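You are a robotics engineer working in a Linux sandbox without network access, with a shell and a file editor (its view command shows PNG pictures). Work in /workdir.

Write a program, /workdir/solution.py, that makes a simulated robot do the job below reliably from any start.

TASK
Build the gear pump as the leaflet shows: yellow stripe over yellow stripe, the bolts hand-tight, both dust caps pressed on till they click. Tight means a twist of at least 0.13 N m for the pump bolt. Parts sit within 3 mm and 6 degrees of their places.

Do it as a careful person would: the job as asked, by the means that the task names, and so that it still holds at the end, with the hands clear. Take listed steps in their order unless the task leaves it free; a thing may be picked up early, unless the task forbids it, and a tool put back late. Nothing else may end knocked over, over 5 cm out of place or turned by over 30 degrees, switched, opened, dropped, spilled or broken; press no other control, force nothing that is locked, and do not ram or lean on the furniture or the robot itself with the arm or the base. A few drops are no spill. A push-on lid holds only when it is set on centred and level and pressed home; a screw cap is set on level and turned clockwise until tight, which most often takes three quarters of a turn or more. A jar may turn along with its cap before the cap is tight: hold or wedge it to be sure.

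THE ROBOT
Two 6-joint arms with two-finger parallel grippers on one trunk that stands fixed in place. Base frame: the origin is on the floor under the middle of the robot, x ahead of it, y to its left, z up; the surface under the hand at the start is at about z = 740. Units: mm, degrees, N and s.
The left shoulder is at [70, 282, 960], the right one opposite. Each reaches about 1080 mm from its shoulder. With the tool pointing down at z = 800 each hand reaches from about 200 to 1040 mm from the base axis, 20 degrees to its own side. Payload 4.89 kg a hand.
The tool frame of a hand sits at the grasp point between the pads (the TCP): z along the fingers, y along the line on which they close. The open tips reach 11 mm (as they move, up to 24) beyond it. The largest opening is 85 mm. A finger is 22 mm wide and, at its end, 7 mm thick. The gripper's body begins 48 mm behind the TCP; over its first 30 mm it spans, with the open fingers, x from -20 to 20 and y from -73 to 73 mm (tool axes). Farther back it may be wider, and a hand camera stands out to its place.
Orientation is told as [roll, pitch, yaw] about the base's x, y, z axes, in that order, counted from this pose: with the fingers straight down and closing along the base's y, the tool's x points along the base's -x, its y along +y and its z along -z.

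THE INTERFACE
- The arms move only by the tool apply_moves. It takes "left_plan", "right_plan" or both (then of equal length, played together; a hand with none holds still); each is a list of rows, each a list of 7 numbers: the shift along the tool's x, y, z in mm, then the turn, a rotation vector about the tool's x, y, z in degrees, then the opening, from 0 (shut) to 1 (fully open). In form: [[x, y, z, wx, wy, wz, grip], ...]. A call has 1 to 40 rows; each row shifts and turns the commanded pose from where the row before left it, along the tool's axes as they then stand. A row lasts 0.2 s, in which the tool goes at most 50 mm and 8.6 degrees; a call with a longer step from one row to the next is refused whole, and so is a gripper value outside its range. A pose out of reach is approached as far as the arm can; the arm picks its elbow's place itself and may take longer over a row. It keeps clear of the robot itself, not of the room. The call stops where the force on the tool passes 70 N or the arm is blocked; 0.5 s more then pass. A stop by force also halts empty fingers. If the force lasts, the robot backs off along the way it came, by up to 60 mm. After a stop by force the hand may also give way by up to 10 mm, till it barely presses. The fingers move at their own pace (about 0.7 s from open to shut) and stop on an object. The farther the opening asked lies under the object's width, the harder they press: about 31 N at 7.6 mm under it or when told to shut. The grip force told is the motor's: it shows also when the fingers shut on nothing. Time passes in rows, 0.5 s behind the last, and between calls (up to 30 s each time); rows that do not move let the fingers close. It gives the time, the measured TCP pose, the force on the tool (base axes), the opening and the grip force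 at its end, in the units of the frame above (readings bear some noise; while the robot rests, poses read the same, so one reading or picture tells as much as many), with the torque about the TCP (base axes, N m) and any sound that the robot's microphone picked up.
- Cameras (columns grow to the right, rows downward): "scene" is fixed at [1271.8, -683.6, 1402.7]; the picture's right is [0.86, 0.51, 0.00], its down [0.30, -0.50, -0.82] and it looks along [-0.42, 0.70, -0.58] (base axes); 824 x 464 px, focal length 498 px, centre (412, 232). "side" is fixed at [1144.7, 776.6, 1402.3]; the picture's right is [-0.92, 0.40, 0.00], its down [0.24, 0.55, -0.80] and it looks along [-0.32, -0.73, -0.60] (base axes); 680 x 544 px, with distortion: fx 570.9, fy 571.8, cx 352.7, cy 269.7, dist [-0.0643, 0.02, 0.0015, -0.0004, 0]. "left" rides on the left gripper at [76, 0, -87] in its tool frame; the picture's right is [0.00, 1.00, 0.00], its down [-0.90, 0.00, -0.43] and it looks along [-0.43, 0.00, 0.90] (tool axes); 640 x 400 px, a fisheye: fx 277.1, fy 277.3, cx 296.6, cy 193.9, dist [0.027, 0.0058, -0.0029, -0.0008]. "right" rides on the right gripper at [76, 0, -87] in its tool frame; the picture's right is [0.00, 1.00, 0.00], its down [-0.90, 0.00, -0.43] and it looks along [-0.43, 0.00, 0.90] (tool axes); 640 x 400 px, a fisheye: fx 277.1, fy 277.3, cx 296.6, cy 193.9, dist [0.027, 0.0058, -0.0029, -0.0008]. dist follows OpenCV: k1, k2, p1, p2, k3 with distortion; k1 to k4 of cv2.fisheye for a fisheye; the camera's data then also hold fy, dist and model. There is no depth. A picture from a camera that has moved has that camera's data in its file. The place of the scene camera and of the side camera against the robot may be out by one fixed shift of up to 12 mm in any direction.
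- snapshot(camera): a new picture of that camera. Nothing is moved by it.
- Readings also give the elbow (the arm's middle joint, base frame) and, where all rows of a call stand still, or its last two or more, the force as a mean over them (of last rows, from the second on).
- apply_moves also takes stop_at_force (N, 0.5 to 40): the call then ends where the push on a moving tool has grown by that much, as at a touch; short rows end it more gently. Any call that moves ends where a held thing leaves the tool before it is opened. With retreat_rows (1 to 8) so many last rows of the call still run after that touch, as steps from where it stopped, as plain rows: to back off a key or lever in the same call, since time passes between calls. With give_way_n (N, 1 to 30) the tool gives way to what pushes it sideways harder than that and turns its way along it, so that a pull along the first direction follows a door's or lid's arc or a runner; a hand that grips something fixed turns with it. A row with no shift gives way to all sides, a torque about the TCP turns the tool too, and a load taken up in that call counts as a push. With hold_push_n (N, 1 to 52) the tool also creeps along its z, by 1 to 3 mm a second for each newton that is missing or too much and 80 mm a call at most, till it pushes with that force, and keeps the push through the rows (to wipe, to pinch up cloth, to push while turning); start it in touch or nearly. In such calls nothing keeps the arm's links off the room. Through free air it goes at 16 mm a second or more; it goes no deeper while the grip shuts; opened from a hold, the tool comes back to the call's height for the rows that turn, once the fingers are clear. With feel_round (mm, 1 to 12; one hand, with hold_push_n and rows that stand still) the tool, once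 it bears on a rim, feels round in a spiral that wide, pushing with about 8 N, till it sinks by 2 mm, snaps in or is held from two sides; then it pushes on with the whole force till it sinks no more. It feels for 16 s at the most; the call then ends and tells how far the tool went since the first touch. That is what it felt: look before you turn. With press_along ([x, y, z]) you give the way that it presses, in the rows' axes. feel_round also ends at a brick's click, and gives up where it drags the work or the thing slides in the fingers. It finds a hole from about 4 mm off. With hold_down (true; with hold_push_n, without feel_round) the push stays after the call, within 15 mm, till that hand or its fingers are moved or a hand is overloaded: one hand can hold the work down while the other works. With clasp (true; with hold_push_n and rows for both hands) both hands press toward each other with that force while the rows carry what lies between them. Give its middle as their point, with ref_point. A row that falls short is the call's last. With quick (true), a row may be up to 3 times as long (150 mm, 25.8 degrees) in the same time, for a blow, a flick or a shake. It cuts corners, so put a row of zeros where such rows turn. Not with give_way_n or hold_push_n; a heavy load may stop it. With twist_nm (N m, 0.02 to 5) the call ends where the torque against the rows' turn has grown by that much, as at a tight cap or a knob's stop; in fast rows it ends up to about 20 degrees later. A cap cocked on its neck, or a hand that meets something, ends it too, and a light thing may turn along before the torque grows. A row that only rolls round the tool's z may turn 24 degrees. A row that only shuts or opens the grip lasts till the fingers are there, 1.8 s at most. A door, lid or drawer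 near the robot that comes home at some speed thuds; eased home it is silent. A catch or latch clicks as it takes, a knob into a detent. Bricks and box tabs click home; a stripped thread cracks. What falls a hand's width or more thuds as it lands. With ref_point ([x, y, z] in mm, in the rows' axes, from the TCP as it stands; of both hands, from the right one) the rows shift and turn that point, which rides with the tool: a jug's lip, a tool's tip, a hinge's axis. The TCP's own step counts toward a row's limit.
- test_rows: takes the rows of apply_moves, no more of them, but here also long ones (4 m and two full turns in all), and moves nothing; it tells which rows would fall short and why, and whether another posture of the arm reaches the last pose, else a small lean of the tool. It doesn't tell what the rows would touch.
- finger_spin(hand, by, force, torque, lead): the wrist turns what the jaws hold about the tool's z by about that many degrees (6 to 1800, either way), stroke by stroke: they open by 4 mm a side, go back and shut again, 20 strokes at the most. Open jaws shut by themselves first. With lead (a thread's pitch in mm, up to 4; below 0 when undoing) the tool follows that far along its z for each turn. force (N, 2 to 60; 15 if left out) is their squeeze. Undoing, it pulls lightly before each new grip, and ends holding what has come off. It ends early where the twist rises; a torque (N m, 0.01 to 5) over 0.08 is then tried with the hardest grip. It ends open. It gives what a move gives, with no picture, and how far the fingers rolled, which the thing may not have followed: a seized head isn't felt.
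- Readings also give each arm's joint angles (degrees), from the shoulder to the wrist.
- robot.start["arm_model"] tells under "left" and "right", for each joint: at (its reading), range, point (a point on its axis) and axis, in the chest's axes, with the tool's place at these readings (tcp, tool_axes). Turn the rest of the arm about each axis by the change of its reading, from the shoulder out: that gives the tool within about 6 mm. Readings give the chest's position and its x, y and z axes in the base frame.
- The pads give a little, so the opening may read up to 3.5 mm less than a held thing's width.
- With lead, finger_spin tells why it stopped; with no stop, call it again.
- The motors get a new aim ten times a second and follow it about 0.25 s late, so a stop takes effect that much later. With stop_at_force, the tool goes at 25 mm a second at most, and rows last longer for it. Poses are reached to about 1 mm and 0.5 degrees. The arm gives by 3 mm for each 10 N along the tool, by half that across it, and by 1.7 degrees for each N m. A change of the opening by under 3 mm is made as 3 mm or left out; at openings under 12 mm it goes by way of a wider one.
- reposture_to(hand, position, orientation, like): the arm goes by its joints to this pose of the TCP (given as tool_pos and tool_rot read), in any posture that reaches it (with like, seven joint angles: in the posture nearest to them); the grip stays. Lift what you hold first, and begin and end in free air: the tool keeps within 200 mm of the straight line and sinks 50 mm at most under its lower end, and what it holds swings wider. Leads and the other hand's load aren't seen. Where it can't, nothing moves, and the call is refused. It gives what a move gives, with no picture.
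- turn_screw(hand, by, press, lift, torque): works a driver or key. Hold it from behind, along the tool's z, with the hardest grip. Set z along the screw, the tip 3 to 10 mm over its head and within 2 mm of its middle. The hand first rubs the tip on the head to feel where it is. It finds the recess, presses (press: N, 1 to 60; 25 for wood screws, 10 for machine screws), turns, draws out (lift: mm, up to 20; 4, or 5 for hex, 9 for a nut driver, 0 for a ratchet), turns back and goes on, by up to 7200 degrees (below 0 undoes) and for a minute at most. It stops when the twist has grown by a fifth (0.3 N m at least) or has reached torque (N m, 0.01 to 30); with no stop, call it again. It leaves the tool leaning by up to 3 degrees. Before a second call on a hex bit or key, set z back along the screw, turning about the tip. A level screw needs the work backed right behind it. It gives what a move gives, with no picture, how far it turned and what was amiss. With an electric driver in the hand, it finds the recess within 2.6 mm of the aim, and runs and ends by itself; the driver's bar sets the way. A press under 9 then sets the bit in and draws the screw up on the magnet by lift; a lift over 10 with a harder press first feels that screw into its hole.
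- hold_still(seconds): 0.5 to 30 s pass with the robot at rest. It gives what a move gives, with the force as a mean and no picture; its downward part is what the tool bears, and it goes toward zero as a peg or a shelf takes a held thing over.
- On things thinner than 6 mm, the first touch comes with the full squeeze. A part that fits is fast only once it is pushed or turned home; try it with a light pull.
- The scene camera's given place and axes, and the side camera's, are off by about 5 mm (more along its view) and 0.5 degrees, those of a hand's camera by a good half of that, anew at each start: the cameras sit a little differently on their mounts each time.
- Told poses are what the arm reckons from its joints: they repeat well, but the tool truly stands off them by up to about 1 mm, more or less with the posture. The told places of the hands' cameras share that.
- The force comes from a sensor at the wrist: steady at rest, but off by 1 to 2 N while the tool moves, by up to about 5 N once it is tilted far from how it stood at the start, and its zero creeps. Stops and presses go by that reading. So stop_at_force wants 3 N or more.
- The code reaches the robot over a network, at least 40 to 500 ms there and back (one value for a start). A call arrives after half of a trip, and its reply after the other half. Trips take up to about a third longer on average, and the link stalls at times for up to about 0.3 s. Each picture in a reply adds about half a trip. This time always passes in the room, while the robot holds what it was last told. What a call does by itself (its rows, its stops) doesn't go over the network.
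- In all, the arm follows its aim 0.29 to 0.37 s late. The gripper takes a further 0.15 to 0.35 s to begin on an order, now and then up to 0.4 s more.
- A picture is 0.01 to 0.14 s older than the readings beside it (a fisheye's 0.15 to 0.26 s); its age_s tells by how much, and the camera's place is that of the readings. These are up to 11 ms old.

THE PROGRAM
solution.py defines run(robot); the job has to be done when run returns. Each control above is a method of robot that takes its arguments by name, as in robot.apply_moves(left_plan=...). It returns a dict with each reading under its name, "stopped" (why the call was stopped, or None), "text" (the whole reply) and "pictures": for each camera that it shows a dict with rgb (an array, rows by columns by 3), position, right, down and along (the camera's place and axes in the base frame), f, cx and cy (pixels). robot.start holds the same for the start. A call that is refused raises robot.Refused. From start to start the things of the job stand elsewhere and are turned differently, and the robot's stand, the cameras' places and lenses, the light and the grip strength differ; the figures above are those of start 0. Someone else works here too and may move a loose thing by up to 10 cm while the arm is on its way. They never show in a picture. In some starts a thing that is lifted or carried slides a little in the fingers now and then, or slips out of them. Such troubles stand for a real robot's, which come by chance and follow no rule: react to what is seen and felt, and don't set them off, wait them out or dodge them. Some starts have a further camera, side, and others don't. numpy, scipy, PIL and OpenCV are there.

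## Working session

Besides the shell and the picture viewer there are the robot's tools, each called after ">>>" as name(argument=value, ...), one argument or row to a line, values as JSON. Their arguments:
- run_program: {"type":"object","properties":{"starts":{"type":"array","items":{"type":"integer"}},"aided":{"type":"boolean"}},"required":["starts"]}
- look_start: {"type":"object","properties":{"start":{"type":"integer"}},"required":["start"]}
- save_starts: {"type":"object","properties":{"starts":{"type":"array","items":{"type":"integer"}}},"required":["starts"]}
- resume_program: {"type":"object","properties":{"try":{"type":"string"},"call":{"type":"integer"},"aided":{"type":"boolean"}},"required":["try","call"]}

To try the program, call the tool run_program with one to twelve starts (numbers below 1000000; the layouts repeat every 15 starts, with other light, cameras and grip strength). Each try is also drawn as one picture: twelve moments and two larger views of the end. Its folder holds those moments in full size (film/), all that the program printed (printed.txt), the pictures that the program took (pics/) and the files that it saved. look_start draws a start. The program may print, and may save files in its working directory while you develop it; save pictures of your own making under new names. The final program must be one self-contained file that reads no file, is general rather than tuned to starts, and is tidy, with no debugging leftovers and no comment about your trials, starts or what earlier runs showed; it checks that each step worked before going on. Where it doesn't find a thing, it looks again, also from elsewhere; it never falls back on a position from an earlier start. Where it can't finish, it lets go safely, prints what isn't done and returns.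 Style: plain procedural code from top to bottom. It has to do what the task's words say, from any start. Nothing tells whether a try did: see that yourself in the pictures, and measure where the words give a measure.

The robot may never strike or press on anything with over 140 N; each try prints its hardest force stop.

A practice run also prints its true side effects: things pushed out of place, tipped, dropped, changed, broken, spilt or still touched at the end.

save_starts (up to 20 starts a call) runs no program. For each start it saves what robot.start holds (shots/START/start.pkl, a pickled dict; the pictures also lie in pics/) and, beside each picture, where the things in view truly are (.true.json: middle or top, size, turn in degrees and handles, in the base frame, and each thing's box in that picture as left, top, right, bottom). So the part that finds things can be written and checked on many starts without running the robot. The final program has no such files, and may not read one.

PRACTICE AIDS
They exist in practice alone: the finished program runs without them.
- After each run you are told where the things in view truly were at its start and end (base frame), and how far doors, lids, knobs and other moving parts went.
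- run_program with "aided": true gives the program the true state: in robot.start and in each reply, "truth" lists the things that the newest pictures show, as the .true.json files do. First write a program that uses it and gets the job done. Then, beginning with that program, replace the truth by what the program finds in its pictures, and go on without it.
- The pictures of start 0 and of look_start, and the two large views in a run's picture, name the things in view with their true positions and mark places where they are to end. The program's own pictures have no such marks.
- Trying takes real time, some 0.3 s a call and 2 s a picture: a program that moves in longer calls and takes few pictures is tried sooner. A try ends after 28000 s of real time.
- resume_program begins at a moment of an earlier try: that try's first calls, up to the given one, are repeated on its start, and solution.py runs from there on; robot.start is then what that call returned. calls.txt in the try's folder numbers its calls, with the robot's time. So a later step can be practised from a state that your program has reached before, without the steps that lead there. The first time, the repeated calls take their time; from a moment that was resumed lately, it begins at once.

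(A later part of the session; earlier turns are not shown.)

```bash
cd /workdir && cat src/00_head.py src/05_kit.py src/10_geometry.py src/15_arm.py
```

```text
"""Builds the gear pump as its leaflet shows. Units: mm, degrees, N.

The hands' cameras map the bench and are calibrated on the pump's base. Each part is then
looked at closely, gripped, set down and gripped anew where reach asks for it, worked into
its place under a light push, and checked by touch.
"""
import functools
import itertools

import cv2
import numpy as np
from scipy import ndimage
from scipy.spatial.transform import Rotation

BENCH = 740.0
SIDE = {"left": 1, "right": -1}
DOWN = np.diag([-1.0, 1.0, -1.0, 1.0])
UP = np.array([0.0, 0.0, 1.0])

world = {}


class Trouble(Exception):
    """Something that another attempt may get over."""


# ---------------------------------------------------------------- the kit

# Logarithms of red over green, blue over green and brightness, each relative to the bench mat.
COLOURS = {"mat": (0, 0, 0), "orange": (0.61, -0.2, 0), "slate": (0.08, 0.23, 0.2), "wood": (0.38, -0.2, 0.2),
           "bronze": (0.5, -0.62, 0.1), "steel": (0.16, 0.15, 0.5), "grey": (0.14, 0.17, 0.1),
           "black": (0.16, 0.15, -0.4), "yellow": (0.33, -0.8, 0.4),
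           "red": (1.15, 0.06, 0), "blue": (-0.24, 0.72, 0)}


def slab(colour, size_x, size_y, low, high, corner=4.0, at=(0, 0), edged=True):
    """A box with rounded upright edges; edged says that its outline shows well in pictures."""
    return {"colour": colour, "middle": np.array([*at, (low + high) / 2]), "corner": corner, "edged": edged,
            "half": np.array([size_x, size_y, high - low]) / 2, "chamfer": 0.0}


def rod(colour, diameter, low, high, at=(0, 0), edged=True, chamfer=0.0):
    return dict(slab(colour, diameter, diameter, low, high, diameter / 2, at, edged), chamfer=chamfer)


def pair(x, radius):
    return [(-x, 0, radius), (x, 0, radius)]


BORE_X, DOWEL_X, PORT_Y = 15.5, 46.0, 15.0
BOLT_PLACES = [(-42, -19), (42, 19), (42, -19), (-42, 19)]
BOLT_HOLES = [(x, y, 5.6) for x, y in BOLT_PLACES]
STRIPE_X = -27.5
LEAFLET_ON_FOOT = ((0, -9, 137), (60, 0, 0))

# Each shape stands on z = 0 as in the finished pump; the holes are in its first piece, a cap's from below.
PIECES = {
    "leaflet": [slab(None, 420, 305, -1.5, 1.5, 1)],
    "leaflet foot": [slab("no mat", 420, 190, 0, 6, 1)],
    "base": [slab("slate", 108, 58, 42, 62), slab("orange", 170, 100, 0, 6, 2, edged=False),
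             slab(None, 14, 58, 6, 42, 1, (-46, 0), False), slab(None, 14, 58, 6, 42, 1, (46, 0), False),
             slab(None, 90, 10, 5, 6, 1, (0, -40), False), slab(None, 90, 10, 5, 6, 1, (0, 40), False)],
    "tall rack": [slab("wood", 190, 50, 0, 60)],
    "low rack": [slab("wood", 180, 40, 0, 45)],
    "plate stand": [slab(None, 96, 72, 0, 8.5)],
    "wear plate": [slab("bronze", 108, 58, 0, 8)],
    "housing": [slab("steel", 108, 58, 0, 22)],
    "cover": [slab("black", 108, 58, 0, 28), slab("yellow", 8, 17, 27, 28.2, 0.5, (STRIPE_X, -20.5)),
              rod(None, 15.5, 28, 42, (0, PORT_Y)), rod(None, 10.5, 28, 42, (0, -PORT_Y))],
    "drive gear": [rod("grey", 12, 0, 100, chamfer=1.0), rod("grey", 36, 56, 78, edged=False)],
    "idler gear": [rod("grey", 12, 0, 62, chamfer=1.0), rod("grey", 36, 18, 40, edged=False)],
    "dowel": [rod("grey", 8, 0, 50, chamfer=1.0)],
    "bushing": [rod("bronze", 20, 0, 20, chamfer=0.4)],
    "bolt": [rod("steel", 10, 21, 65), rod("grey", 9, 0, 21), rod("steel", 20, 65, 67), rod("steel", 17, 67, 76)],
    "red cap": [rod("red", 18, 0, 18, chamfer=0.7)],
    "blue cap": [rod("blue", 23, 0, 18, chamfer=0.7)],
}
HOLES = {
    "base": pair(BORE_X, 10.3) + pair(DOWEL_X, 4.2) + BOLT_HOLES,
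    "wear plate": pair(BORE_X, 10.7) + pair(DOWEL_X, 4.4) + BOLT_HOLES,
    "housing": pair(BORE_X, 18.7) + pair(DOWEL_X, 4.4) + BOLT_HOLES,
    "cover": BOLT_HOLES,
    "bushing": [(0, 0, 6.5)],
    "red cap": [(0, 0, 6.0)],
    "blue cap": [(0, 0, 8.5)],
}
SHELVES = {"wear plate": 9, "idler gear": 42, "dowel": 34}
PLATES, CAPS = ("wear plate", "housing", "cover"), ("red cap", "blue cap")
COUNTS = {"wear plate": 1, "housing": 1, "cover": 1, "idler gear": 1, "drive gear": 1, "dowel": 2,
          "bushing": 4, "red cap": 1, "blue cap": 1, "bolt": 4}

# The leaflet's steps: the part, the place of its foot in the base's frame, and the height at which it first meets a guide.
STEPS = ([("bushing", (x, 0, 50), 62) for x in (-BORE_X, BORE_X)]
         + [("dowel", (x, 0, 50), 62) for x in (-DOWEL_X, DOWEL_X)]
         + [("wear plate", (0, 0, 62), 100), ("idler gear", (BORE_X, 0, 52), 70), ("drive gear", (-BORE_X, 0, 14), 70),
            ("housing", (0, 0, 70), 114)]
         + [("bushing", (x, 0, 92), 114) for x in (-BORE_X, BORE_X)]
         + [("cover", (0, 0, 92.7), 114)]
         + [("bolt", (x, y, 62), 121) for x, y in BOLT_PLACES]
         + [("red cap", (0, -PORT_Y, 122), 135), ("blue cap", (0, PORT_Y, 122), 135)])
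BOLT_TRAVEL = 6.0

# The width by which an upright part is held, and how far down it the fingertips may reach.
HOLDS = {"bushing": (20, 8), "dowel": (8, 30), "idler gear": (12, 44), "drive gear": (12, 82), "bolt": (18, 68.5),
         "red cap": (18, 6), "blue cap": (23, 6), "wear plate": (58, 1), "housing": (58, 4), "cover": (58, 8)}


# ---------------------------------------------------------------- poses and solids

def frame(position=(0, 0, 0), turn=(0, 0, 0)):
    """A 4 x 4 pose from a position and a rotation vector."""
    pose = np.eye(4)
    pose[:3, :3] = cv2.Rodrigues(np.radians(np.array(turn, float)))[0]
    pose[:3, 3] = position
    return pose


def flat(x, y, z, yaw=0.0):
    return frame((x, y, z), (0, 0, yaw))


def pointing(yaw, tilt):
    """The tool pointing down, its fingers swung by tilt away from its camera's side."""
    return flat(0, 0, 0, yaw) @ frame(turn=(0, -tilt, 0)) @ DOWN


def inverse(pose):
    return np.linalg.inv(pose)


def carry(pose, points):
    return np.asarray(points, float) @ pose[:3, :3].T + pose[:3, 3]


def shifted(pose, shift):
    moved = pose.copy()
    moved[..., :3, 3] += shift
    return moved


def raised(pose, height):
    return shifted(pose, (0, 0, height))


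def turned(pose, turn, about):
    """The pose after a turn, given in the base's axes, about a point."""
    return frame(about, turn) @ shifted(pose, -np.asarray(about))


def turn_of(pose):
    return np.degrees(Rotation.from_matrix(pose[..., :3, :3]).as_rotvec())


def yaw_of(pose):
    return np.degrees(np.arctan2(pose[1, 0], pose[0, 0]))


def length(vector):
    return np.sqrt(np.einsum("...i,...i", vector, vector))


def unit(vector):
    return vector / (length(vector)[..., None] + 1e-12)


def ring(radius, count, start=0.0):
    angles = np.radians(start + np.arange(count) * 360 / count)
    return radius * np.stack([np.cos(angles), np.sin(angles), 0 * angles], 1)


def gap(a, b):
    """Distance and angle between two poses."""
    return length(a[..., :3, 3] - b[..., :3, 3]), length(turn_of(inverse(a) @ b))


def between(a, b, step, turn_step=7.0):
    """Poses along the straight way from a to b, without a and with b."""
    distance, angle = gap(a, b)
    count = int(max(1, np.ceil(distance / step), np.ceil(angle / turn_step)))
    turn, shift = turn_of(inverse(a) @ b), b[:3, 3] - a[:3, 3]
    return [shifted(a @ frame(turn=turn * share), shift * share) for share in np.arange(1, count + 1) / count]


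def make_thing(kind, pose, pieces=None):
    pieces = pieces or PIECES[kind]
    low = np.min([piece["middle"] - piece["half"] for piece in pieces], 0)
    high = np.max([piece["middle"] + piece["half"] for piece in pieces], 0)
    return {"kind": kind, "pose": pose, "pieces": pieces, "fitted": False, "middle": (low + high) / 2,
            "corners": np.array(list(itertools.product(*zip(low, high))))}


def middle_of(thing):
    return carry(thing["pose"], thing["middle"])


def height_of(kind):
    return max(piece["middle"][2] + piece["half"][2] for piece in PIECES[kind])


def others(*things):
    return [thing for thing in world["things"] if not any(thing is one for one in things)]


def piece_distance(piece, points):
    over = abs(points - piece["middle"]) - piece["half"]
    x, y, z = over[..., 0] + piece["corner"], over[..., 1] + piece["corner"], over[..., 2]
    side = np.hypot(np.maximum(x, 0), np.maximum(y, 0)) + np.minimum(np.maximum(x, y), 0) - piece["corner"]
    return np.hypot(np.maximum(side, 0), np.maximum(z, 0)) + np.minimum(np.maximum(side, z), 0)


def distance_to(things, points, far=90.0):
    """Each point's distance to the nearest of these things, below 0 inside."""
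    nearest = np.full(points.shape[:-1], far)
    for thing in things:
        corners = carry(thing["pose"], thing["corners"])
        near = np.ones(nearest.shape, bool)
        for axis, (low, high) in enumerate(zip(corners.min(0) - far, corners.max(0) + far)):
            near &= (points[..., axis] > low) & (points[..., axis] < high)
        if near.any():
            local = carry(inverse(thing["pose"]), points[near])
            nearest[near] = np.min([nearest[near]] + [piece_distance(piece, local) for piece in thing["pieces"]], 0)
    return nearest


def rim_of(piece, spacing):
    """Points round a piece at the height of its middle, with the way outward at each."""
    corner, (x, y) = piece["corner"], piece["half"][:2] - piece["corner"]
    points, outward = [], []
    for quarter, centre in enumerate(np.array([(x, y, 0), (-x, y, 0), (-x, -y, 0), (x, -y, 0)])):
        count = int(np.ceil(2.5 * corner / spacing))
        ways = ring(1, 4 * count, 45 / count)[quarter * count:(quarter + 1) * count]
        side, reach = ring(1, 4)[quarter], (y, x)[quarter % 2]
        steps = int(np.ceil(2 * reach / spacing))
        back = (np.arange(steps)[:, None] + 0.5) * 2 * reach / max(steps, 1) * np.cross(side, UP)
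        points += [centre + corner * side + back, centre + corner * ways]
        outward += [np.tile(side, (len(back), 1)), ways]
    return piece["middle"] + np.vstack(points), np.vstack(outward)


def skin_of(kind):
    """Points on a part's sides and underside, in its own frame."""
    points = []
    for piece in PIECES[kind]:
        rim, half = rim_of(piece, 14)[0], piece["half"][2] * UP
        points += [rim + share * half for share in np.linspace(-1, 1, 2 + int(half[2] / 8))]
        points += [piece["middle"] + share * (rim - piece["middle"]) - half for share in (0.2, 0.6) if piece["half"][0] > 12]
    return np.vstack(points)


def resting(kind, way):
    """How a thing rests on a level surface at z = 0."""
    if way == "lying" and kind == "bolt":
        return frame((-38, 0, 4.6), (0, 85.2, 0))
    if way == "lying":
        return frame((-height_of(kind) / 2, 0, max(piece["half"][0] for piece in PIECES[kind])), (0, 90, 0))
    return frame((0, 0, height_of(kind)), (180, 0, 0)) if way == "upside down" else np.eye(4)


# ---------------------------------------------------------------- the arms

UPPER_ARM, FOREARM, WRIST_ASIDE, WRIST_AHEAD, HAND_LENGTH = 425.0, 392.0, 134.0, 100.0, 242.0
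CAMERA_PLACE = np.array([76.0, 0.0, -87.0])
# The first joint is kept from swinging outward, since the room beside the robot is not mapped.
JOINT_RANGES = np.array([(-26, 120), (-60, 108), (9, 160), (-20, 250), (18, 162), (-172, 172)], float)


def shoulder_of(hand):
    return np.array([60.0, 420.0 * SIDE[hand], 960.0])


def joints_for(hand, poses):
    """The six joint angles for each tool pose; not finite where the arm cannot take it."""
    side, x, z = SIDE[hand], poses[..., :3, 0], poses[..., :3, 2]
    hub = poses[..., :3, 3] - HAND_LENGTH * z - shoulder_of(hand)
    with np.errstate(invalid="ignore"):
        heading = np.arctan2(hub[..., 1], hub[..., 0]) + side * np.arcsin(WRIST_ASIDE / length(hub[..., :2]))
        ahead = np.stack([np.cos(heading), np.sin(heading), 0 * heading], -1)
        left = np.cross(UP, ahead)
        link = unit(np.cross(z, left))
        wrist = hub - WRIST_AHEAD * link
        out, up = (wrist * ahead).sum(-1), wrist[..., 2]
        elbow = np.arccos((out ** 2 + up ** 2 - UPPER_ARM ** 2 - FOREARM ** 2) / (2 * UPPER_ARM * FOREARM))
        lift = np.arctan2(out, up) - np.arctan2(FOREARM * np.sin(elbow), UPPER_ARM + FOREARM * np.cos(elbow))
        pitch = lift + elbow + np.arctan2(link[..., 2], (link * ahead).sum(-1))
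        swing = np.pi / 2 + side * np.arctan2((z * left).sum(-1), (z * np.cross(left, link)).sum(-1))
        roll = side * np.arctan2((np.cross(link, x) * z).sum(-1), -(link * x).sum(-1))
        joints = np.degrees(np.stack([-side * heading, lift, elbow, pitch, swing, roll], -1))
    return joints


def links_of(hand, joints):
    """The tool poses for these joint angles, and balls (x, y, z, radius) that enclose the arm."""
    side, angles = SIDE[hand], np.radians(joints)[..., None]
    heading, lift, elbow, pitch, swing, roll = np.moveaxis(angles, -2, 0)
    ahead = np.concatenate([np.cos(heading), -side * np.sin(heading), 0 * heading], -1)
    left = np.cross(UP, ahead)
    inward = -side * left
    rising = ahead * np.sin(lift) + UP * np.cos(lift)
    bend = shoulder_of(hand) + UPPER_ARM * rising
    onward = ahead * np.sin(lift + elbow) + UP * np.cos(lift + elbow)
    wrist = bend + FOREARM * onward
    link = ahead * np.cos(lift + elbow - pitch) - UP * np.sin(lift + elbow - pitch)
    hub = wrist + WRIST_ASIDE * inward + WRIST_AHEAD * link
    z = np.cross(left, link) * np.sin(swing) + inward * np.cos(swing)
    x = side * np.cross(z, link) * np.sin(roll) - link * np.cos(roll)
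    poses = np.zeros(z.shape[:-1] + (4, 4))
    poses[..., :3, :], poses[..., 3, 3] = np.stack([x, np.cross(z, x), z, hub + HAND_LENGTH * z], -1), 1
    upper, fore = bend + 138 * inward, bend + 7 * inward
    tubes = [(upper - UPPER_ARM * rising, upper - 140 * rising, 54, 8), (upper - 110 * rising, upper + 19 * inward, 79, 5), (upper, upper, 79, 1),
             (fore, fore + 70 * onward, 57, 3), (fore + 100 * onward, fore + 310 * onward, 39, 9),
             (fore + 330 * onward, fore + 402 * onward, 63, 4), (wrist, wrist + 120 * inward, 44, 5),
             (hub - 115 * link, hub + 10 * link, 44, 5), (hub - 20 * z, hub + 100 * z, 44, 5)]
    balls = [np.concatenate([a + (b - a) * share, radius + 0 * heading], -1)
             for a, b, radius, count in tubes for share in np.linspace(0, 1, count)]
    return poses, np.stack(balls, -2)


def tip_reach(width):
    """How far the fingertips stand beyond the TCP at this opening."""
    return float(np.interp(width, (0, 10, 21, 34, 47, 59, 72, 85), (24, 24.4, 24.1, 23.1, 21.6, 19.4, 15.9, 10.7)))


def finger_balls(width):
    """The finger on the +y side as balls in the tool's frame: the pad, and the links behind it."""
    y, z = width / 2, tip_reach(width)
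    crank = np.interp(width, (0, 58, 85), (56, 62, 62)), np.interp(width, (0, 85), (-64, -88))
    pad = [(x, y + out, z - back, 0) for x in np.linspace(-11, 11, 5)
           for out, back in ((0, 0), (7, 0), (0, 9), (14, 7), (0, 18), (15, 18), (0, 28), (17, 28), (0, 37))]
    links = [ball for x in (-1, 1) for ball in (
        (7 * x, y + 17, z - 40, 6.5), (9 * x, y + 25.5, z - 51, 7), (14 * x, y + 7.5, z - 44.5, 6),
        (9 * x, (y + 25.5 + crank[0]) / 2, (z - 51 + crank[1]) / 2, 8), (9 * x, *crank, 9))]
    return np.array(pad, float), np.array(links)


def hand_balls(width):
    finger = np.vstack(finger_balls(width))
    body = [(x, y, -60, 12) for x in (-8, 8) for y in (-25, 0, 25)]
    body += [(0, 0, -105, 42), (-41, 0, -100, 26), (48, 0, -108, 20), (72, 0, -96, 24), (90, 0, -96, 24)]
    return np.vstack([finger, finger * (1, -1, 1, 1), body])


def within_ranges(joints):
    return ((joints > JOINT_RANGES[:, 0]) & (joints < JOINT_RANGES[:, 1])).all(-1)


def room_at(hand, joints, balls, things):
    """The least distance of the arm and these tool balls to the bench and to each thing, for each row of joint angles."""
    poses, arm = links_of(hand, joints)
    centres = np.concatenate([arm[..., :3], balls[:, :3] @ poses[:, :3, :3].swapaxes(1, 2) + poses[:, None, :3, 3]], 1)
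    radii = np.concatenate([arm[0, :, 3], balls[:, 3]])
    low, high = centres - radii[:, None], centres + radii[:, None]
    room = np.full((1 + len(things), len(joints)), 40.0)
    room[0] = low[..., 2].min(1) - BENCH
    for row, thing in zip(room[1:], things):
        corners = carry(thing["pose"], thing["corners"])
        near = low[..., 2] < corners[:, 2].max() + 40
        near[near] = ((low[near] < corners.max(0) + 40) & (high[near] > corners.min(0) - 40)).all(1)
        which, ball = np.nonzero(near)
        np.minimum.at(row, which, distance_to([thing], centres[near], 110.0) - radii[ball])
    return room


def strain(hand, poses, width, things):
    """How awkward each tool pose is, by its nearness to things and to the joints' ends; infinite where it cannot be."""
    joints = joints_for(hand, poses)
    cost, able = np.full(len(poses), np.inf), within_ranges(joints)
    if able.any():
        joints = joints[able]
        room = room_at(hand, joints, hand_balls(width), things)
        nearness = (6 / (np.maximum(room[1:], 0) + 1) ** 1.3 * (room[1:] < 25)).sum(0)
        awkward = nearness + (14 / joints[:, 2]) ** 2 + 0.3 * (joints[:, 5] / 172) ** 4
        cost[able] = np.where(room.min(0) > 0.4, awkward, np.inf)
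    return cost


def chain(stops):
    """Joint angles in small steps through these stops."""
    pace = np.array([0.7, 0.7, 1.0, 2.0, 2.0, 4.0])
    legs = [np.linspace(a, b, 2 + int((abs(b - a) / pace).sum()))[1:] for a, b in zip(stops, stops[1:])]
    return np.vstack([stops[0]] + legs)


def high_detours(first, last):
    """Joint angles by which the arm may pass over things, the plainest way first."""
    lift, fold = np.array([0, -1, 0, -1, 0, 0]), np.array([0, -0.8, 1, 0.2, 0, 0])
    lifts = sorted(itertools.product((0, 3, 6, 10, 15, 22), repeat=2), key=sum)
    detours = [[first + a * lift, last + b * lift] for a, b in lifts]
    chance = np.random.default_rng(0)
    for _ in range(120):
        a, b, c = chance.uniform(0, (12, 12, 30))
        halfway = first + chance.uniform() * (last - first) + c * lift + chance.normal(0, 20) * fold
        halfway += chance.normal(0, (12, 0, 0, 10, 10, 30))
        detours.append([first + a * lift + chance.uniform(0, 12) * fold, halfway, last + b * lift + chance.uniform(0, 12) * fold])
    return detours


def low_detours(hand, first, last, balls, things):
    """Joint angles by which the hand keeps close over the bench, so that its load cannot fall far; the lowest way first."""
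    ends = links_of(hand, np.array([first, last]))[0]
    share = np.linspace(0, 1, 8 + int(sum(gap(*ends)) / 20))[:, None]
    line = links_of(hand, first + share * (last - first))[0]
    own = (line[:, 2, :3] @ balls[:, :3].T + line[:, 2, 3:] - balls[:, 3]).min(1) - BENCH
    aside, heights, detours = unit(np.cross(UP, (ends[1] - ends[0])[:3, 3])), np.arange(12, 200, 12.0), []
    for bulge in (0, 40, -40, 80, -80, 140, -140):
        way = shifted(line, bulge * np.sin(np.pi * share) * aside - own[:, None] * UP)
        joints = joints_for(hand, np.array([raised(way, height) for height in heights]))
        free = within_ranges(joints)
        free[free] = room_at(hand, joints[free], balls, things).min(0) > 11 if free.any() else []
        floor = np.where(free.any(0), heights[free.argmax(0)], own)
        floor[[0, -1]] = own[[0, -1]]
        floor = (ndimage.maximum_filter1d(floor, 3) - 30 * (len(share) - 1) * abs(share - share.T)).max(1)
        way = shifted(way, floor[:, None] * UP)
        detours.append((length(np.diff(way[:, :3, 3], axis=0)) @ floor[1:], joints_for(hand, way[1:-1])))
    return [detour for _, detour in sorted(detours, key=lambda pair: pair[0]) if np.isfinite(detour).all()]


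def find_route(hand, start, goal, balls, things, loaded):
    """Tool poses from start to goal that keep clear of everything, or None."""
    first, last = ends = joints_for(hand, np.array([start, goal]))
    if not np.isfinite(ends).all():
        return None
    end_room = room_at(hand, ends, balls, things).min(0)
    choices = [(7, detour) for detour in low_detours(hand, first, last, balls, things)] if loaded else []
    for wanted, detour in choices + list(itertools.product((22, 8), high_detours(first, last))):
        joints = chain([first, *detour, last])
        if ((joints < np.minimum(JOINT_RANGES[:, 0], ends.min(0))) | (joints > np.maximum(JOINT_RANGES[:, 1], ends.max(0)))).any():
            continue
        poses = links_of(hand, joints)[0]
        gone = np.r_[0, np.cumsum(length(np.diff(poses[:, :3, 3], axis=0)))]
        need = np.minimum(*(room - 1.5 + 0.25 * np.maximum(way - 50, 0) for room, way in zip(end_room, (gone, gone[-1] - gone))))
        if (room_at(hand, joints, balls, things).min(0) > np.minimum(need, wanted)).all():
            return poses
    return None
```

```bash
cd /workdir && cat src/20_motion.py src/30_camera.py src/35_finding.py
```

```text
# ---------------------------------------------------------------- talking to the robot

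def note(reply):
    world["reply"] = reply
    world["sounds"] += str(reply.get("heard", ""))
    return reply


def tool_pose(hand):
    reply = world["reply"]
    pose = frame(reply[hand + "_tool_pos"])
    pose[:3, :3] = Rotation.from_euler("xyz", reply[hand + "_tool_rot"], degrees=True).as_matrix()
    return pose @ DOWN


def opening(hand):
    return world["reply"][hand + "_width"]


def play(hand, poses, **options):
    """Runs the commanded pose through these poses. Gives False where the robot stopped early."""
    for first in range(0, len(poses), 40):
        way = np.array([world["aim"][hand], *poses[first:first + 40]])
        steps = inverse(way[:-1]) @ way[1:]
        rows = np.c_[steps[:, :3, 3], turn_of(steps), np.full(len(steps), min(world["grip"][hand] / 85, 1))]
        reply = note(world["robot"].apply_moves(**{hand + "_plan": rows.tolist()}, **options))
        world["aim"][hand], reached = way[-1], tool_pose(hand)
        if reply["stopped"] or "hold_push_n" in options:
            line = unit(way[-1, :3, 3] - way[0, :3, 3])
            on_line = shifted(way[-1], line * ((reached - way[-1])[:3, 3] @ line))
            distance, angle = gap(on_line, reached)
            world["aim"][hand] = on_line if "stop_at_force" in options and distance < 1.5 and angle < 2 else reached
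        if "blocked" in str(reply["stopped"]):
            raise Trouble("the arm was blocked")
        if reply["stopped"]:
            return False
    return True


def take_up_drift(hand):
    """In free air: draws the reckoned commanded pose toward the measured one."""
    aim, reached = world["aim"][hand], tool_pose(hand)
    distance, angle = gap(aim, reached)
    share = 1.0 if distance > 1.5 or angle > 1.2 else 0.4
    world["aim"][hand] = shifted(aim @ frame(turn=share * turn_of(inverse(aim) @ reached)), share * (reached - aim)[:3, 3])


def glide(hand, pose, step=15.0):
    """A straight move through free air."""
    if not play(hand, between(world["aim"][hand], pose, step)):
        raise Trouble("the arm was stopped on its way")
    take_up_drift(hand)


def feel(hand, pose, push, step=3.0):
    """A straight move that ends at a touch. Gives the distance that is left."""
    start = world["aim"][hand]
    play(hand, between(start, pose, step), stop_at_force=push)
    return (pose - tool_pose(hand))[:3, 3] @ unit((pose - start)[:3, 3])


def press(hand, poses, push, **options):
    """Runs through these poses while pushing straight down."""
    play(hand, poses, hold_push_n=push, press_along=(-world["aim"][hand][2, :3]).tolist(), **options)


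def set_grip(hand, width):
    world["grip"][hand] = width
    play(hand, [world["aim"][hand]])


def obstacles(hand, *spared):
    """What this hand has to keep clear of, the other arm's resting place included."""
    idle_arm = make_thing("arm", flat(400, -530 * SIDE[hand], 1060), [slab(None, 700, 300, 0, 450)])
    return others(world["held"] and world["held"]["thing"], *spared) + [idle_arm]


def carried_balls(hand):
    """Balls that enclose the hand and what it holds."""
    held = world["held"]
    if not held:
        return np.vstack([hand_balls(opening(hand)), hand_balls(world["grip"][hand])])
    skin = carry(held["pose"], skin_of(held["thing"]["kind"]))
    return np.vstack([hand_balls(opening(hand)), np.c_[skin, np.zeros(len(skin))]])


def travel(hand, goal):
    """Takes the hand to a pose round everything, slowly at both ends. The other arm makes room first."""
    if world["busy"] not in (None, hand):
        park(world["busy"])
    world["busy"] = hand
    route = find_route(hand, world["aim"][hand], goal, carried_balls(hand), obstacles(hand), bool(world["held"]))
    if route is None:
        raise Trouble("no free way for the arm")
    distance, angle = gap(route[:-1], route[1:])
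    gone = np.cumsum(distance)
    pace, turn_pace = (18, 6) if world["held"] else (36, 7.5)
    rows = np.cumsum(np.maximum(distance / np.minimum(pace, 8 + 0.35 * np.minimum(gone, gone[-1] - gone)), angle / turn_pace))
    chosen = [route[0]] + [route[1:][rows <= row][-1] for row in np.arange(1, rows[-1]) if rows[0] <= row] + [goal]
    if not play(hand, [pose for a, b in zip(chosen, chosen[1:]) for pose in between(a, b, 48, 8.4)]):
        raise Trouble("the arm was stopped on its way")
    take_up_drift(hand)
    distance, angle = gap(world["aim"][hand], goal)
    if distance > 15 or angle > 8:
        raise Trouble("the arm fell short")
    if distance > 1.5 or angle > 1.2:
        glide(hand, goal)


def park(hand):
    travel(hand, flat(600, 520 * SIDE[hand], 1090) @ DOWN)
    world["busy"] = None


def easiest(hand, poses, width, extra=0.0):
    """The tool pose that is least awkward and near at hand, with its cost."""
    with np.errstate(invalid="ignore"):
        far = np.nan_to_num(abs(joints_for(hand, poses) - joints_for(hand, world["aim"][hand])).max(1))
    cost = strain(hand, poses, width, obstacles(hand)) + far / 400 + extra
    return poses[np.argmin(cost)], cost.min()


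def look(hand):
    note(world["robot"].hold_still(seconds=0.5))
    picture = world["robot"].snapshot(camera=hand)["pictures"][hand]
    return make_view(hand, picture, tool_pose(hand), opening(hand))


def slant_of(poses, point):
    """The tangent of the angle from the vertical under which the hand's camera sees a point given in the tool's frame."""
    ray = poses[..., :3, :3] @ (np.array(point) - CAMERA_PLACE)
    return length(ray[..., :2]) / np.maximum(-ray[..., 2], 1)


def viewpoint(hand, point, distance, views):
    """A tool pose for a steep look at a point, unlike those of these views, with its cost."""
    poses = np.array([shifted(pointing(yaw, tilt), point) @ frame((0, 0, -distance))
                      for yaw in range(0, 360, 15) for tilt in (-55, -45, -35, -25, -12, 0, 15, 30)])
    rays = unit(poses[:, :3, :3] @ CAMERA_PLACE + poses[:, :3, 3] - point)
    alike = sum(3 * np.maximum(1 - length(rays - unit(eye_of(view) - point)) / 0.7, 0) for view in views)
    return easiest(hand, poses, world["grip"][hand], slant_of(poses, (0, 0, distance)) ** 2 + alike)


def looks_at(point, distance, count, hands=SIDE):
    """Views of a point from unlike sides, each by whichever of these hands has the better one."""
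    views = []
    for _ in range(count):
        pose, cost, hand = min(((*viewpoint(hand, point, distance, views), hand) for hand in hands),
                               key=lambda choice: choice[1] + 1.5 * (choice[2] != world["busy"]))
        if not np.isfinite(cost):
            raise Trouble("no place to look from")
        travel(hand, pose)
        views.append(look(hand))
    return views


# ---------------------------------------------------------------- pictures

def make_view(hand, picture, tool, width):
    """A picture of a hand's camera, with the fingers masked and its colours taken relative to the bench mat."""
    told = np.eye(4)
    told[:3] = np.array([picture[key] for key in ("right", "down", "along", "position")], float).T
    rgb = cv2.GaussianBlur(picture["rgb"].astype(np.float32), (0, 0), 0.6)
    view = {"hand": hand, "told": told, "dist": [float(k) for k in picture["dist"]],
            "focal": np.array([picture["f"], picture["fy"]]), "centre": np.array([picture["cx"], picture["cy"]])}
    rows, columns = np.indices(rgb.shape[:2])
    free = (np.hypot(columns - picture["cx"], rows - picture["cy"]) < 1.1 * picture["f"]).astype(np.uint8)
    pad, links = finger_balls(width)
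    links = (links[:, None, :3] + (links[:, None, 3:] + 3) * np.vstack([np.eye(3), -np.eye(3)])).reshape(-1, 3)
    palm = np.array([(x, y, z) for x in (-22, 22) for y in (0, 40) for z in (-48, -90)])
    knuckle = np.vstack([pad[pad[:, 1] > width / 2, :3], links[links[:, 1] > width / 2 + 8]])
    for mirror, points in itertools.product(((1, 1, 1), (1, -1, 1)), (pad[:, :3], knuckle, np.vstack([links, palm[palm[:, 1] > 0]]), palm)):
        cv2.fillConvexPoly(free, cv2.convexHull(project(view, carry(tool, points * mirror)).round().astype(np.int32)), 0)
    view["free"] = cv2.erode(free, np.ones((3, 3), np.uint8), borderValue=0)
    logs = np.log(rgb + 6)
    red, blue = logs[..., 0] - logs[..., 1], logs[..., 2] - logs[..., 1]
    green = (free > 0) & (red < -0.08) & (blue > red - 0.15) & (blue < 0.12)
    view["rgb"] = rgb / np.median(rgb[green] if green.sum() > 500 else rgb[free > 0], axis=0)
    return view


def camera_pose(view):
    return view["told"] @ view.get("mount", world["mount"][view["hand"]])


def eye_of(view):
    return camera_pose(view)[:3, 3]


def project(view, points):
    pose = camera_pose(view).astype(points.dtype)
    local = (points - pose[:3, 3]) @ pose[:3, :3]
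    radius = np.hypot(local[..., 0], local[..., 1]) + 1e-9
    angle = np.arctan2(radius, local[..., 2])
    a2, k = np.minimum(angle, 1.5) ** 2, view["dist"]
    bent = angle * (1 + a2 * (k[0] + a2 * (k[1] + a2 * (k[2] + a2 * k[3]))))
    return view["centre"] + view["focal"] * local[..., :2] * (bent / radius)[..., None]


def sample(image, pixels):
    """The picture's values at an array of pixel places."""
    places = pixels.astype(np.float32).reshape(-1, pixels.shape[-2], 2)
    values = cv2.remap(image, places[..., 0], places[..., 1], cv2.INTER_LINEAR)
    return values.reshape(pixels.shape[:-1] + image.shape[2:])


def likeness(rgb, colour):
    """From 0 to 1, how like a colour of the kit these values are."""
    logs = np.log(rgb + 0.03)
    red, blue, bright = COLOURS[colour]
    tint = (logs[..., 0] - logs[..., 1] - red) ** 2 + (logs[..., 2] - logs[..., 1] - blue) ** 2
    shade = (logs[..., 0] + logs[..., 1] + logs[..., 2]) / 3 - bright
    vivid = (red ** 2 + blue ** 2) ** 0.5
    return np.exp(-0.5 * (tint / (0.06 + 0.2 * vivid) ** 2 + (shade / (0.4 + 0.5 * vivid)) ** 2))


# ---------------------------------------------------------------- fitting outlines

def in_sight(points, eye, screens):
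    """Whether nothing of these things stands between each point and the eye."""
    rays = points[:, None] + unit(eye - points)[:, None] * np.r_[1.5, 3:60:2.0, 60:120:6.0][:, None]
    return distance_to(screens, rays, 5.0).min(1) > -0.3


def outline_of(thing, pose, eye, screens):
    """The thing's edges that show from the eye, in its own frame: points and their tangents."""
    local = carry(inverse(pose), eye)
    points, tangents = [], []
    for piece in thing["pieces"]:
        if not piece["edged"]:
            continue
        rim, outward = rim_of(piece, np.clip(piece["half"][:2].max() / 3, 2, 5) if piece["half"].max() < 100 else 15)
        facing = (unit(local - rim) * outward).sum(1) > 0.15
        for end in (1, -1):
            edge = rim + end * piece["half"][2] * UP
            face_shows = end * (local[2] - edge[0, 2]) > 0
            shows = facing | face_shows
            shows &= (distance_to([dict(thing, pose=np.eye(4))], edge + 0.4 * (outward + end * UP)) > 0.2) | (piece["half"][2] < 1)
            points.append((edge - piece["chamfer"] * (outward if face_shows else end * UP))[shows])
            tangents.append(np.cross(UP, outward)[shows])
        if piece["corner"] == piece["half"][0]:
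            way = (local - piece["middle"]) * (1, 1, 0)
            sine, spacing = min(piece["corner"] / length(way), 1.0), 2.5 * length(local - piece["middle"]) / length(way)
            along = np.arange(spacing / 2 - piece["half"][2], piece["half"][2] - spacing / 3, spacing)[:, None] * UP
            for side in (1, -1):
                graze = sine * unit(way) + side * np.sqrt(1 - sine ** 2) * np.cross(UP, unit(way))
                points.append(piece["middle"] + piece["corner"] * graze + along)
                tangents.append(np.tile(UP, (len(along), 1)))
    body = thing["pieces"][0]
    face = body["middle"][2] + np.sign(local[2] - body["middle"][2]) * body["half"][2]
    for x, y, radius in [] if thing["kind"] in CAPS and face > 0 else HOLES.get(thing["kind"], []):
        ways = ring(1, int(np.clip(3 * radius, 16, 36)))
        edge = (x, y, face) + radius * ways
        shows = np.all([np.hypot(edge[:, 0] - a, edge[:, 1] - b) > r - 0.1 for a, b, r in HOLES[thing["kind"]]], 0)
        points.append(edge[shows])
        tangents.append(np.cross(UP, ways)[shows])
    points, tangents = np.vstack(points), np.vstack(tangents)
    shows = in_sight(carry(pose, points), eye, [dict(thing, pose=pose)] + screens)
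    return points[shows], tangents[shows]


def find_edges(view, pose, outline, span):
    """For each outline point the nearest strong edge across it: place, normal, weight, and whether it is in view."""
    points = carry(pose, outline[0])
    pixels = project(view, points)
    normal = unit(project(view, points + 0.1 * outline[1] @ pose[:3, :3].T) - pixels)[:, ::-1] * (1, -1)
    offsets = np.arange(-span - 1, span + 1.01, 0.5)
    probes = pixels[:, None] + offsets[None, :, None] * normal[:, None]
    slope = sample(view["rgb"], probes - 0.6 * normal[:, None]) - sample(view["rgb"], probes + 0.6 * normal[:, None])
    fall = length(slope) + 3 * slope.std(2)
    peak = (fall[:, 1:-1] >= fall[:, :-2]) & (fall[:, 1:-1] >= fall[:, 2:])
    best = 1 + np.argmax(peak * np.sqrt(fall[:, 1:-1]) * np.exp(-0.5 * (offsets[1:-1] / span) ** 2), 1)
    each = np.arange(len(best))
    before, top, after = fall[each, best - 1], fall[each, best], fall[each, best + 1]
    offset = offsets[best] + 0.25 * np.clip((before - after) / np.minimum(before - 2 * top + after, -1e-6), -1, 1)
    seen = sample(view["free"], np.stack([pixels, pixels + offset[:, None] * normal], 1)).min(1) > 0
    weight = seen * peak[each, best - 1] * np.clip((top - 0.04) / 0.15, 0, 1)
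    return pixels + offset[:, None] * normal, normal, weight, seen


def fit_edges(thing, scene, spread, spans, screens=()):
    """Fits the numbers that scene(numbers) turns into pairs of a view and the thing's pose.

    Gives the numbers and the share of the visible outline that lies on an edge."""
    spread = np.array(spread, float)
    x = np.zeros(len(spread))
    for span in spans:
        pairs = scene(x * spread)
        outlines = [outline_of(thing, pose, eye_of(view), list(screens)) for view, pose in pairs]
        used = [i for i, outline in enumerate(outlines) if len(outline[0])]
        if not used:
            return x * spread, 0.0
        edges = {i: find_edges(*pairs[i], outlines[i], span) for i in used}
        weight, seen = (np.concatenate([edges[i][column] for i in used]) for column in (2, 3))

        def misses(numbers):
            moved = scene(numbers * spread)
            return np.concatenate([((project(moved[i][0], carry(moved[i][1], outlines[i][0])) - edges[i][0]) * edges[i][1]).sum(1)
                                   for i in used])

        miss = misses(x)
        slopes = np.stack([(misses(x + 0.01 * step) - miss) / 0.01 for step in np.eye(len(x))], 1)
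        change = np.zeros(len(x))
        for _ in range(8):
            trust = weight / (1 + ((miss + slopes @ change) / (0.3 * span)) ** 2)
            change = -np.linalg.solve(slopes.T @ (trust[:, None] * slopes) + 2 * np.eye(len(x)), slopes.T @ (trust * miss) + 2 * x)
        x = x + change
    on_edge = (weight > 0.3) & (abs(miss + slopes @ change) < 1.2)
    return x * spread, on_edge.sum() / max(seen.sum(), 0.3 * len(seen), 12)


def fit_resting(thing, views, screens, spread=3.0, lift=0.01, spans=(5, 3, 2, 1.5)):
    """The pose of a thing at rest that suits these views best, and how well it does."""
    middle, axis = middle_of(thing), thing["pose"][:3, 2]
    across = np.cross(UP, axis)

    def pose_for(numbers):
        return shifted(turned(thing["pose"], numbers[3] * UP + numbers[4] * across, middle), numbers[:3])

    numbers, share = fit_edges(thing, lambda numbers: [(view, pose_for(numbers)) for view in views],
                               (spread, spread, lift, spread, lift), spans, screens)
    return pose_for(numbers), share


# ---------------------------------------------------------------- finding things

def make_chart(views, low, high, cell):
    """A grid over the bench on which the views are laid, height by height."""
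    xs, ys = (np.arange(a, b, cell, dtype=np.float32) for a, b in zip(low, high))
    return {"views": [dict(view, free=view["free"].copy()) for view in views], "cell": cell, "layers": {},
            "places": np.stack(np.meshgrid(xs, ys, indexing="ij"), -1)}


def blank_out(chart, things):
    """Takes known things out of the chart's views, so that they are not mistaken for others."""
    chart["layers"].clear()
    for thing in things:
        for piece in thing["pieces"]:
            rim = rim_of(piece, 12)[0]
            points = carry(thing["pose"], np.vstack([rim + end * piece["half"][2] * UP for end in (1, -1)]))
            for view in chart["views"] if piece["colour"] != "orange" else []:
                ahead = unit(points - eye_of(view)) @ camera_pose(view)[:3, 2] > 0.2
                if ahead.sum() > 2:
                    hull = cv2.convexHull(project(view, points[ahead]).round().astype(np.int32))
                    cv2.fillConvexPoly(view["free"], hull, 0)
                    cv2.polylines(view["free"], [hull], True, 0, 3)


def laid_views(chart, z):
    """For each view its colours at the chart's places at this height, and how much they count."""
    points = np.dstack([chart["places"], np.full(chart["places"].shape[:2], z, np.float32)])
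    for view in chart["views"]:
        pixels, ray = project(view, points), eye_of(view).astype(np.float32) - points
        reach = length(ray)
        yield sample(view["rgb"], pixels), sample(view["free"], pixels) * np.maximum(ray[..., 2] / reach, 0) ** 3 * (300 / reach) ** 2


def layer(chart, colour, z):
    """How much of a colour the views show at each place at this height."""
    if (colour, z) not in chart["layers"] and colour == "no mat":
        chart["layers"][colour, z] = 1 - np.max([(weight > 0) * likeness(rgb, "mat") for rgb, weight in laid_views(chart, z)], 0)
    if (colour, z) not in chart["layers"]:
        total, weights = 0, 0.02
        for rgb, weight in laid_views(chart, z):
            total, weights = total + weight * likeness(rgb, colour), weights + weight
        chart["layers"][colour, z] = total / weights
    return chart["layers"][colour, z]


@functools.cache
def marks_of(kind, way, cell, bore_weight=0.0):
    """A thing from above: for each colour, places (x, y, z, weight) that have it and, weighted below 0, that do not."""
    rest = resting(kind, way)
    thing = make_thing(kind, rest)
    corners = carry(rest, thing["corners"])
    low, high = corners.min(0) - (5 * cell + 8, 5 * cell + 8, 0), corners.max(0) + (5 * cell + 8, 5 * cell + 8, 0)
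    grid = np.stack(np.meshgrid(*(np.arange(a + cell / 4, b, cell / 2) for a, b in zip(low[:2], high[:2])), indexing="ij"), -1)
    top, owner = np.full(grid.shape[:2], -1.0), np.full(grid.shape[:2], -1)
    for z in np.arange(0.1, high[2] + 1, max(1.0, cell / 2)):
        local = carry(inverse(rest), np.dstack([grid, np.full(grid.shape[:2], z)]))
        for index, piece in enumerate(thing["pieces"]):
            inside = piece_distance(piece, local) < cell / 8
            if index == 0 and way == ("upside down" if kind in CAPS else "upright"):
                for x, y, radius in HOLES.get(kind, []):
                    inside &= np.hypot(local[..., 0] - x, local[..., 1] - y) > radius
            top[inside], owner[inside] = z, index
    marks = {}
    for colour in {piece["colour"] for piece in thing["pieces"]} - {None}:
        own = np.isin(owner, [i for i, piece in enumerate(thing["pieces"]) if piece["colour"] == colour])
        if own.sum() < 12:
            continue
        away, nearest = ndimage.distance_transform_edt(~own, cell / 2, return_indices=True)
        round_about = (away > 1 + cell / 2) & (away < 6 + 2 * cell) & ((owner < 0) | (colour in ("yellow", "slate")))
        bore = round_about & ndimage.binary_fill_holes(own)
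        weight = own / own.sum() - round_about / round_about.sum() - bore_weight * bore / max(bore.sum(), 1)
        marks[colour] = np.dstack([grid, top[tuple(nearest)], weight])[weight != 0]
    return marks


def evidence(thing, views, screens):
    """How well the views show a resting part's colours where they belong, and not round about."""
    placing, scores = thing["pose"] @ inverse(resting(thing["kind"], thing["way"])), []
    for colour, rows in marks_of(thing["kind"], thing["way"], *((3.0, 0) if thing["kind"] in PLATES else (1.5, 0.5))).items():
        points, total, seen = carry(placing, rows[:, :3]), 0, 0
        for view in views:
            pixels = project(view, points)
            shows = sample(view["free"], pixels)
            shows[rows[:, 3] > 0] &= in_sight(points[rows[:, 3] > 0] + UP, eye_of(view), screens)
            total, seen = total + shows * likeness(sample(view["rgb"], pixels), colour), seen + shows.astype(int)
        body, about = np.maximum(rows[:, 3], 0), np.maximum(-rows[:, 3], 0)
        if body @ (seen > 0) > 0.25:
            scores.append(body @ total / (body @ seen) - about.sum() * (about @ total) / (about @ seen + 1e-6))
    return np.exp(np.mean(np.log(np.maximum(scores, 0.01)))) if scores else 0.0


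def matches(chart, kind, way, floor):
    """Poses at which the chart shows this thing resting on this floor, with their scores, the best first."""
    rest, cell = resting(kind, way), chart["cell"]
    marks = marks_of(kind, way, cell)
    upright_rod = PIECES[kind][0]["corner"] == PIECES[kind][0]["half"][0] and way != "lying"
    one_way = kind in ("cover", "bolt", "drive gear")
    yaws = [0] if upright_rod else np.arange(0, 360 if one_way else 180, 9 if kind in COUNTS else 3)
    scores, rung = [], 4 * cell
    for yaw in yaws:
        score = 1.0
        for colour, rows in marks.items():
            cells = np.round(carry(flat(0, 0, 0, yaw), rows[:, :3])[:, :2] / cell).astype(int)
            levels = rung * np.round((floor + rows[:, 2] - 2) / rung) + 2
            reach, total = abs(cells).max(), 0
            for z in np.unique(levels):
                kernel = np.zeros((2 * reach + 1, 2 * reach + 1), np.float32)
                np.add.at(kernel, tuple((cells[levels == z] + reach).T), rows[levels == z, 3])
                total = total + cv2.filter2D(layer(chart, colour, z), -1, kernel, borderType=cv2.BORDER_CONSTANT)
            score = score * np.maximum(total, 0.01) ** (1 / len(marks))
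        scores.append(score)
    best, which = np.max(scores, 0), np.argmax(scores, 0)
    peaks = np.argwhere((best == ndimage.maximum_filter(best, int(14 / cell) | 1)) & (best > 0.1))
    found = [(float(best[i, j]), flat(*chart["places"][i, j], floor, yaws[which[i, j]]) @ rest) for i, j in peaks]
    return sorted(found, key=lambda match: -match[0])[:60]
```

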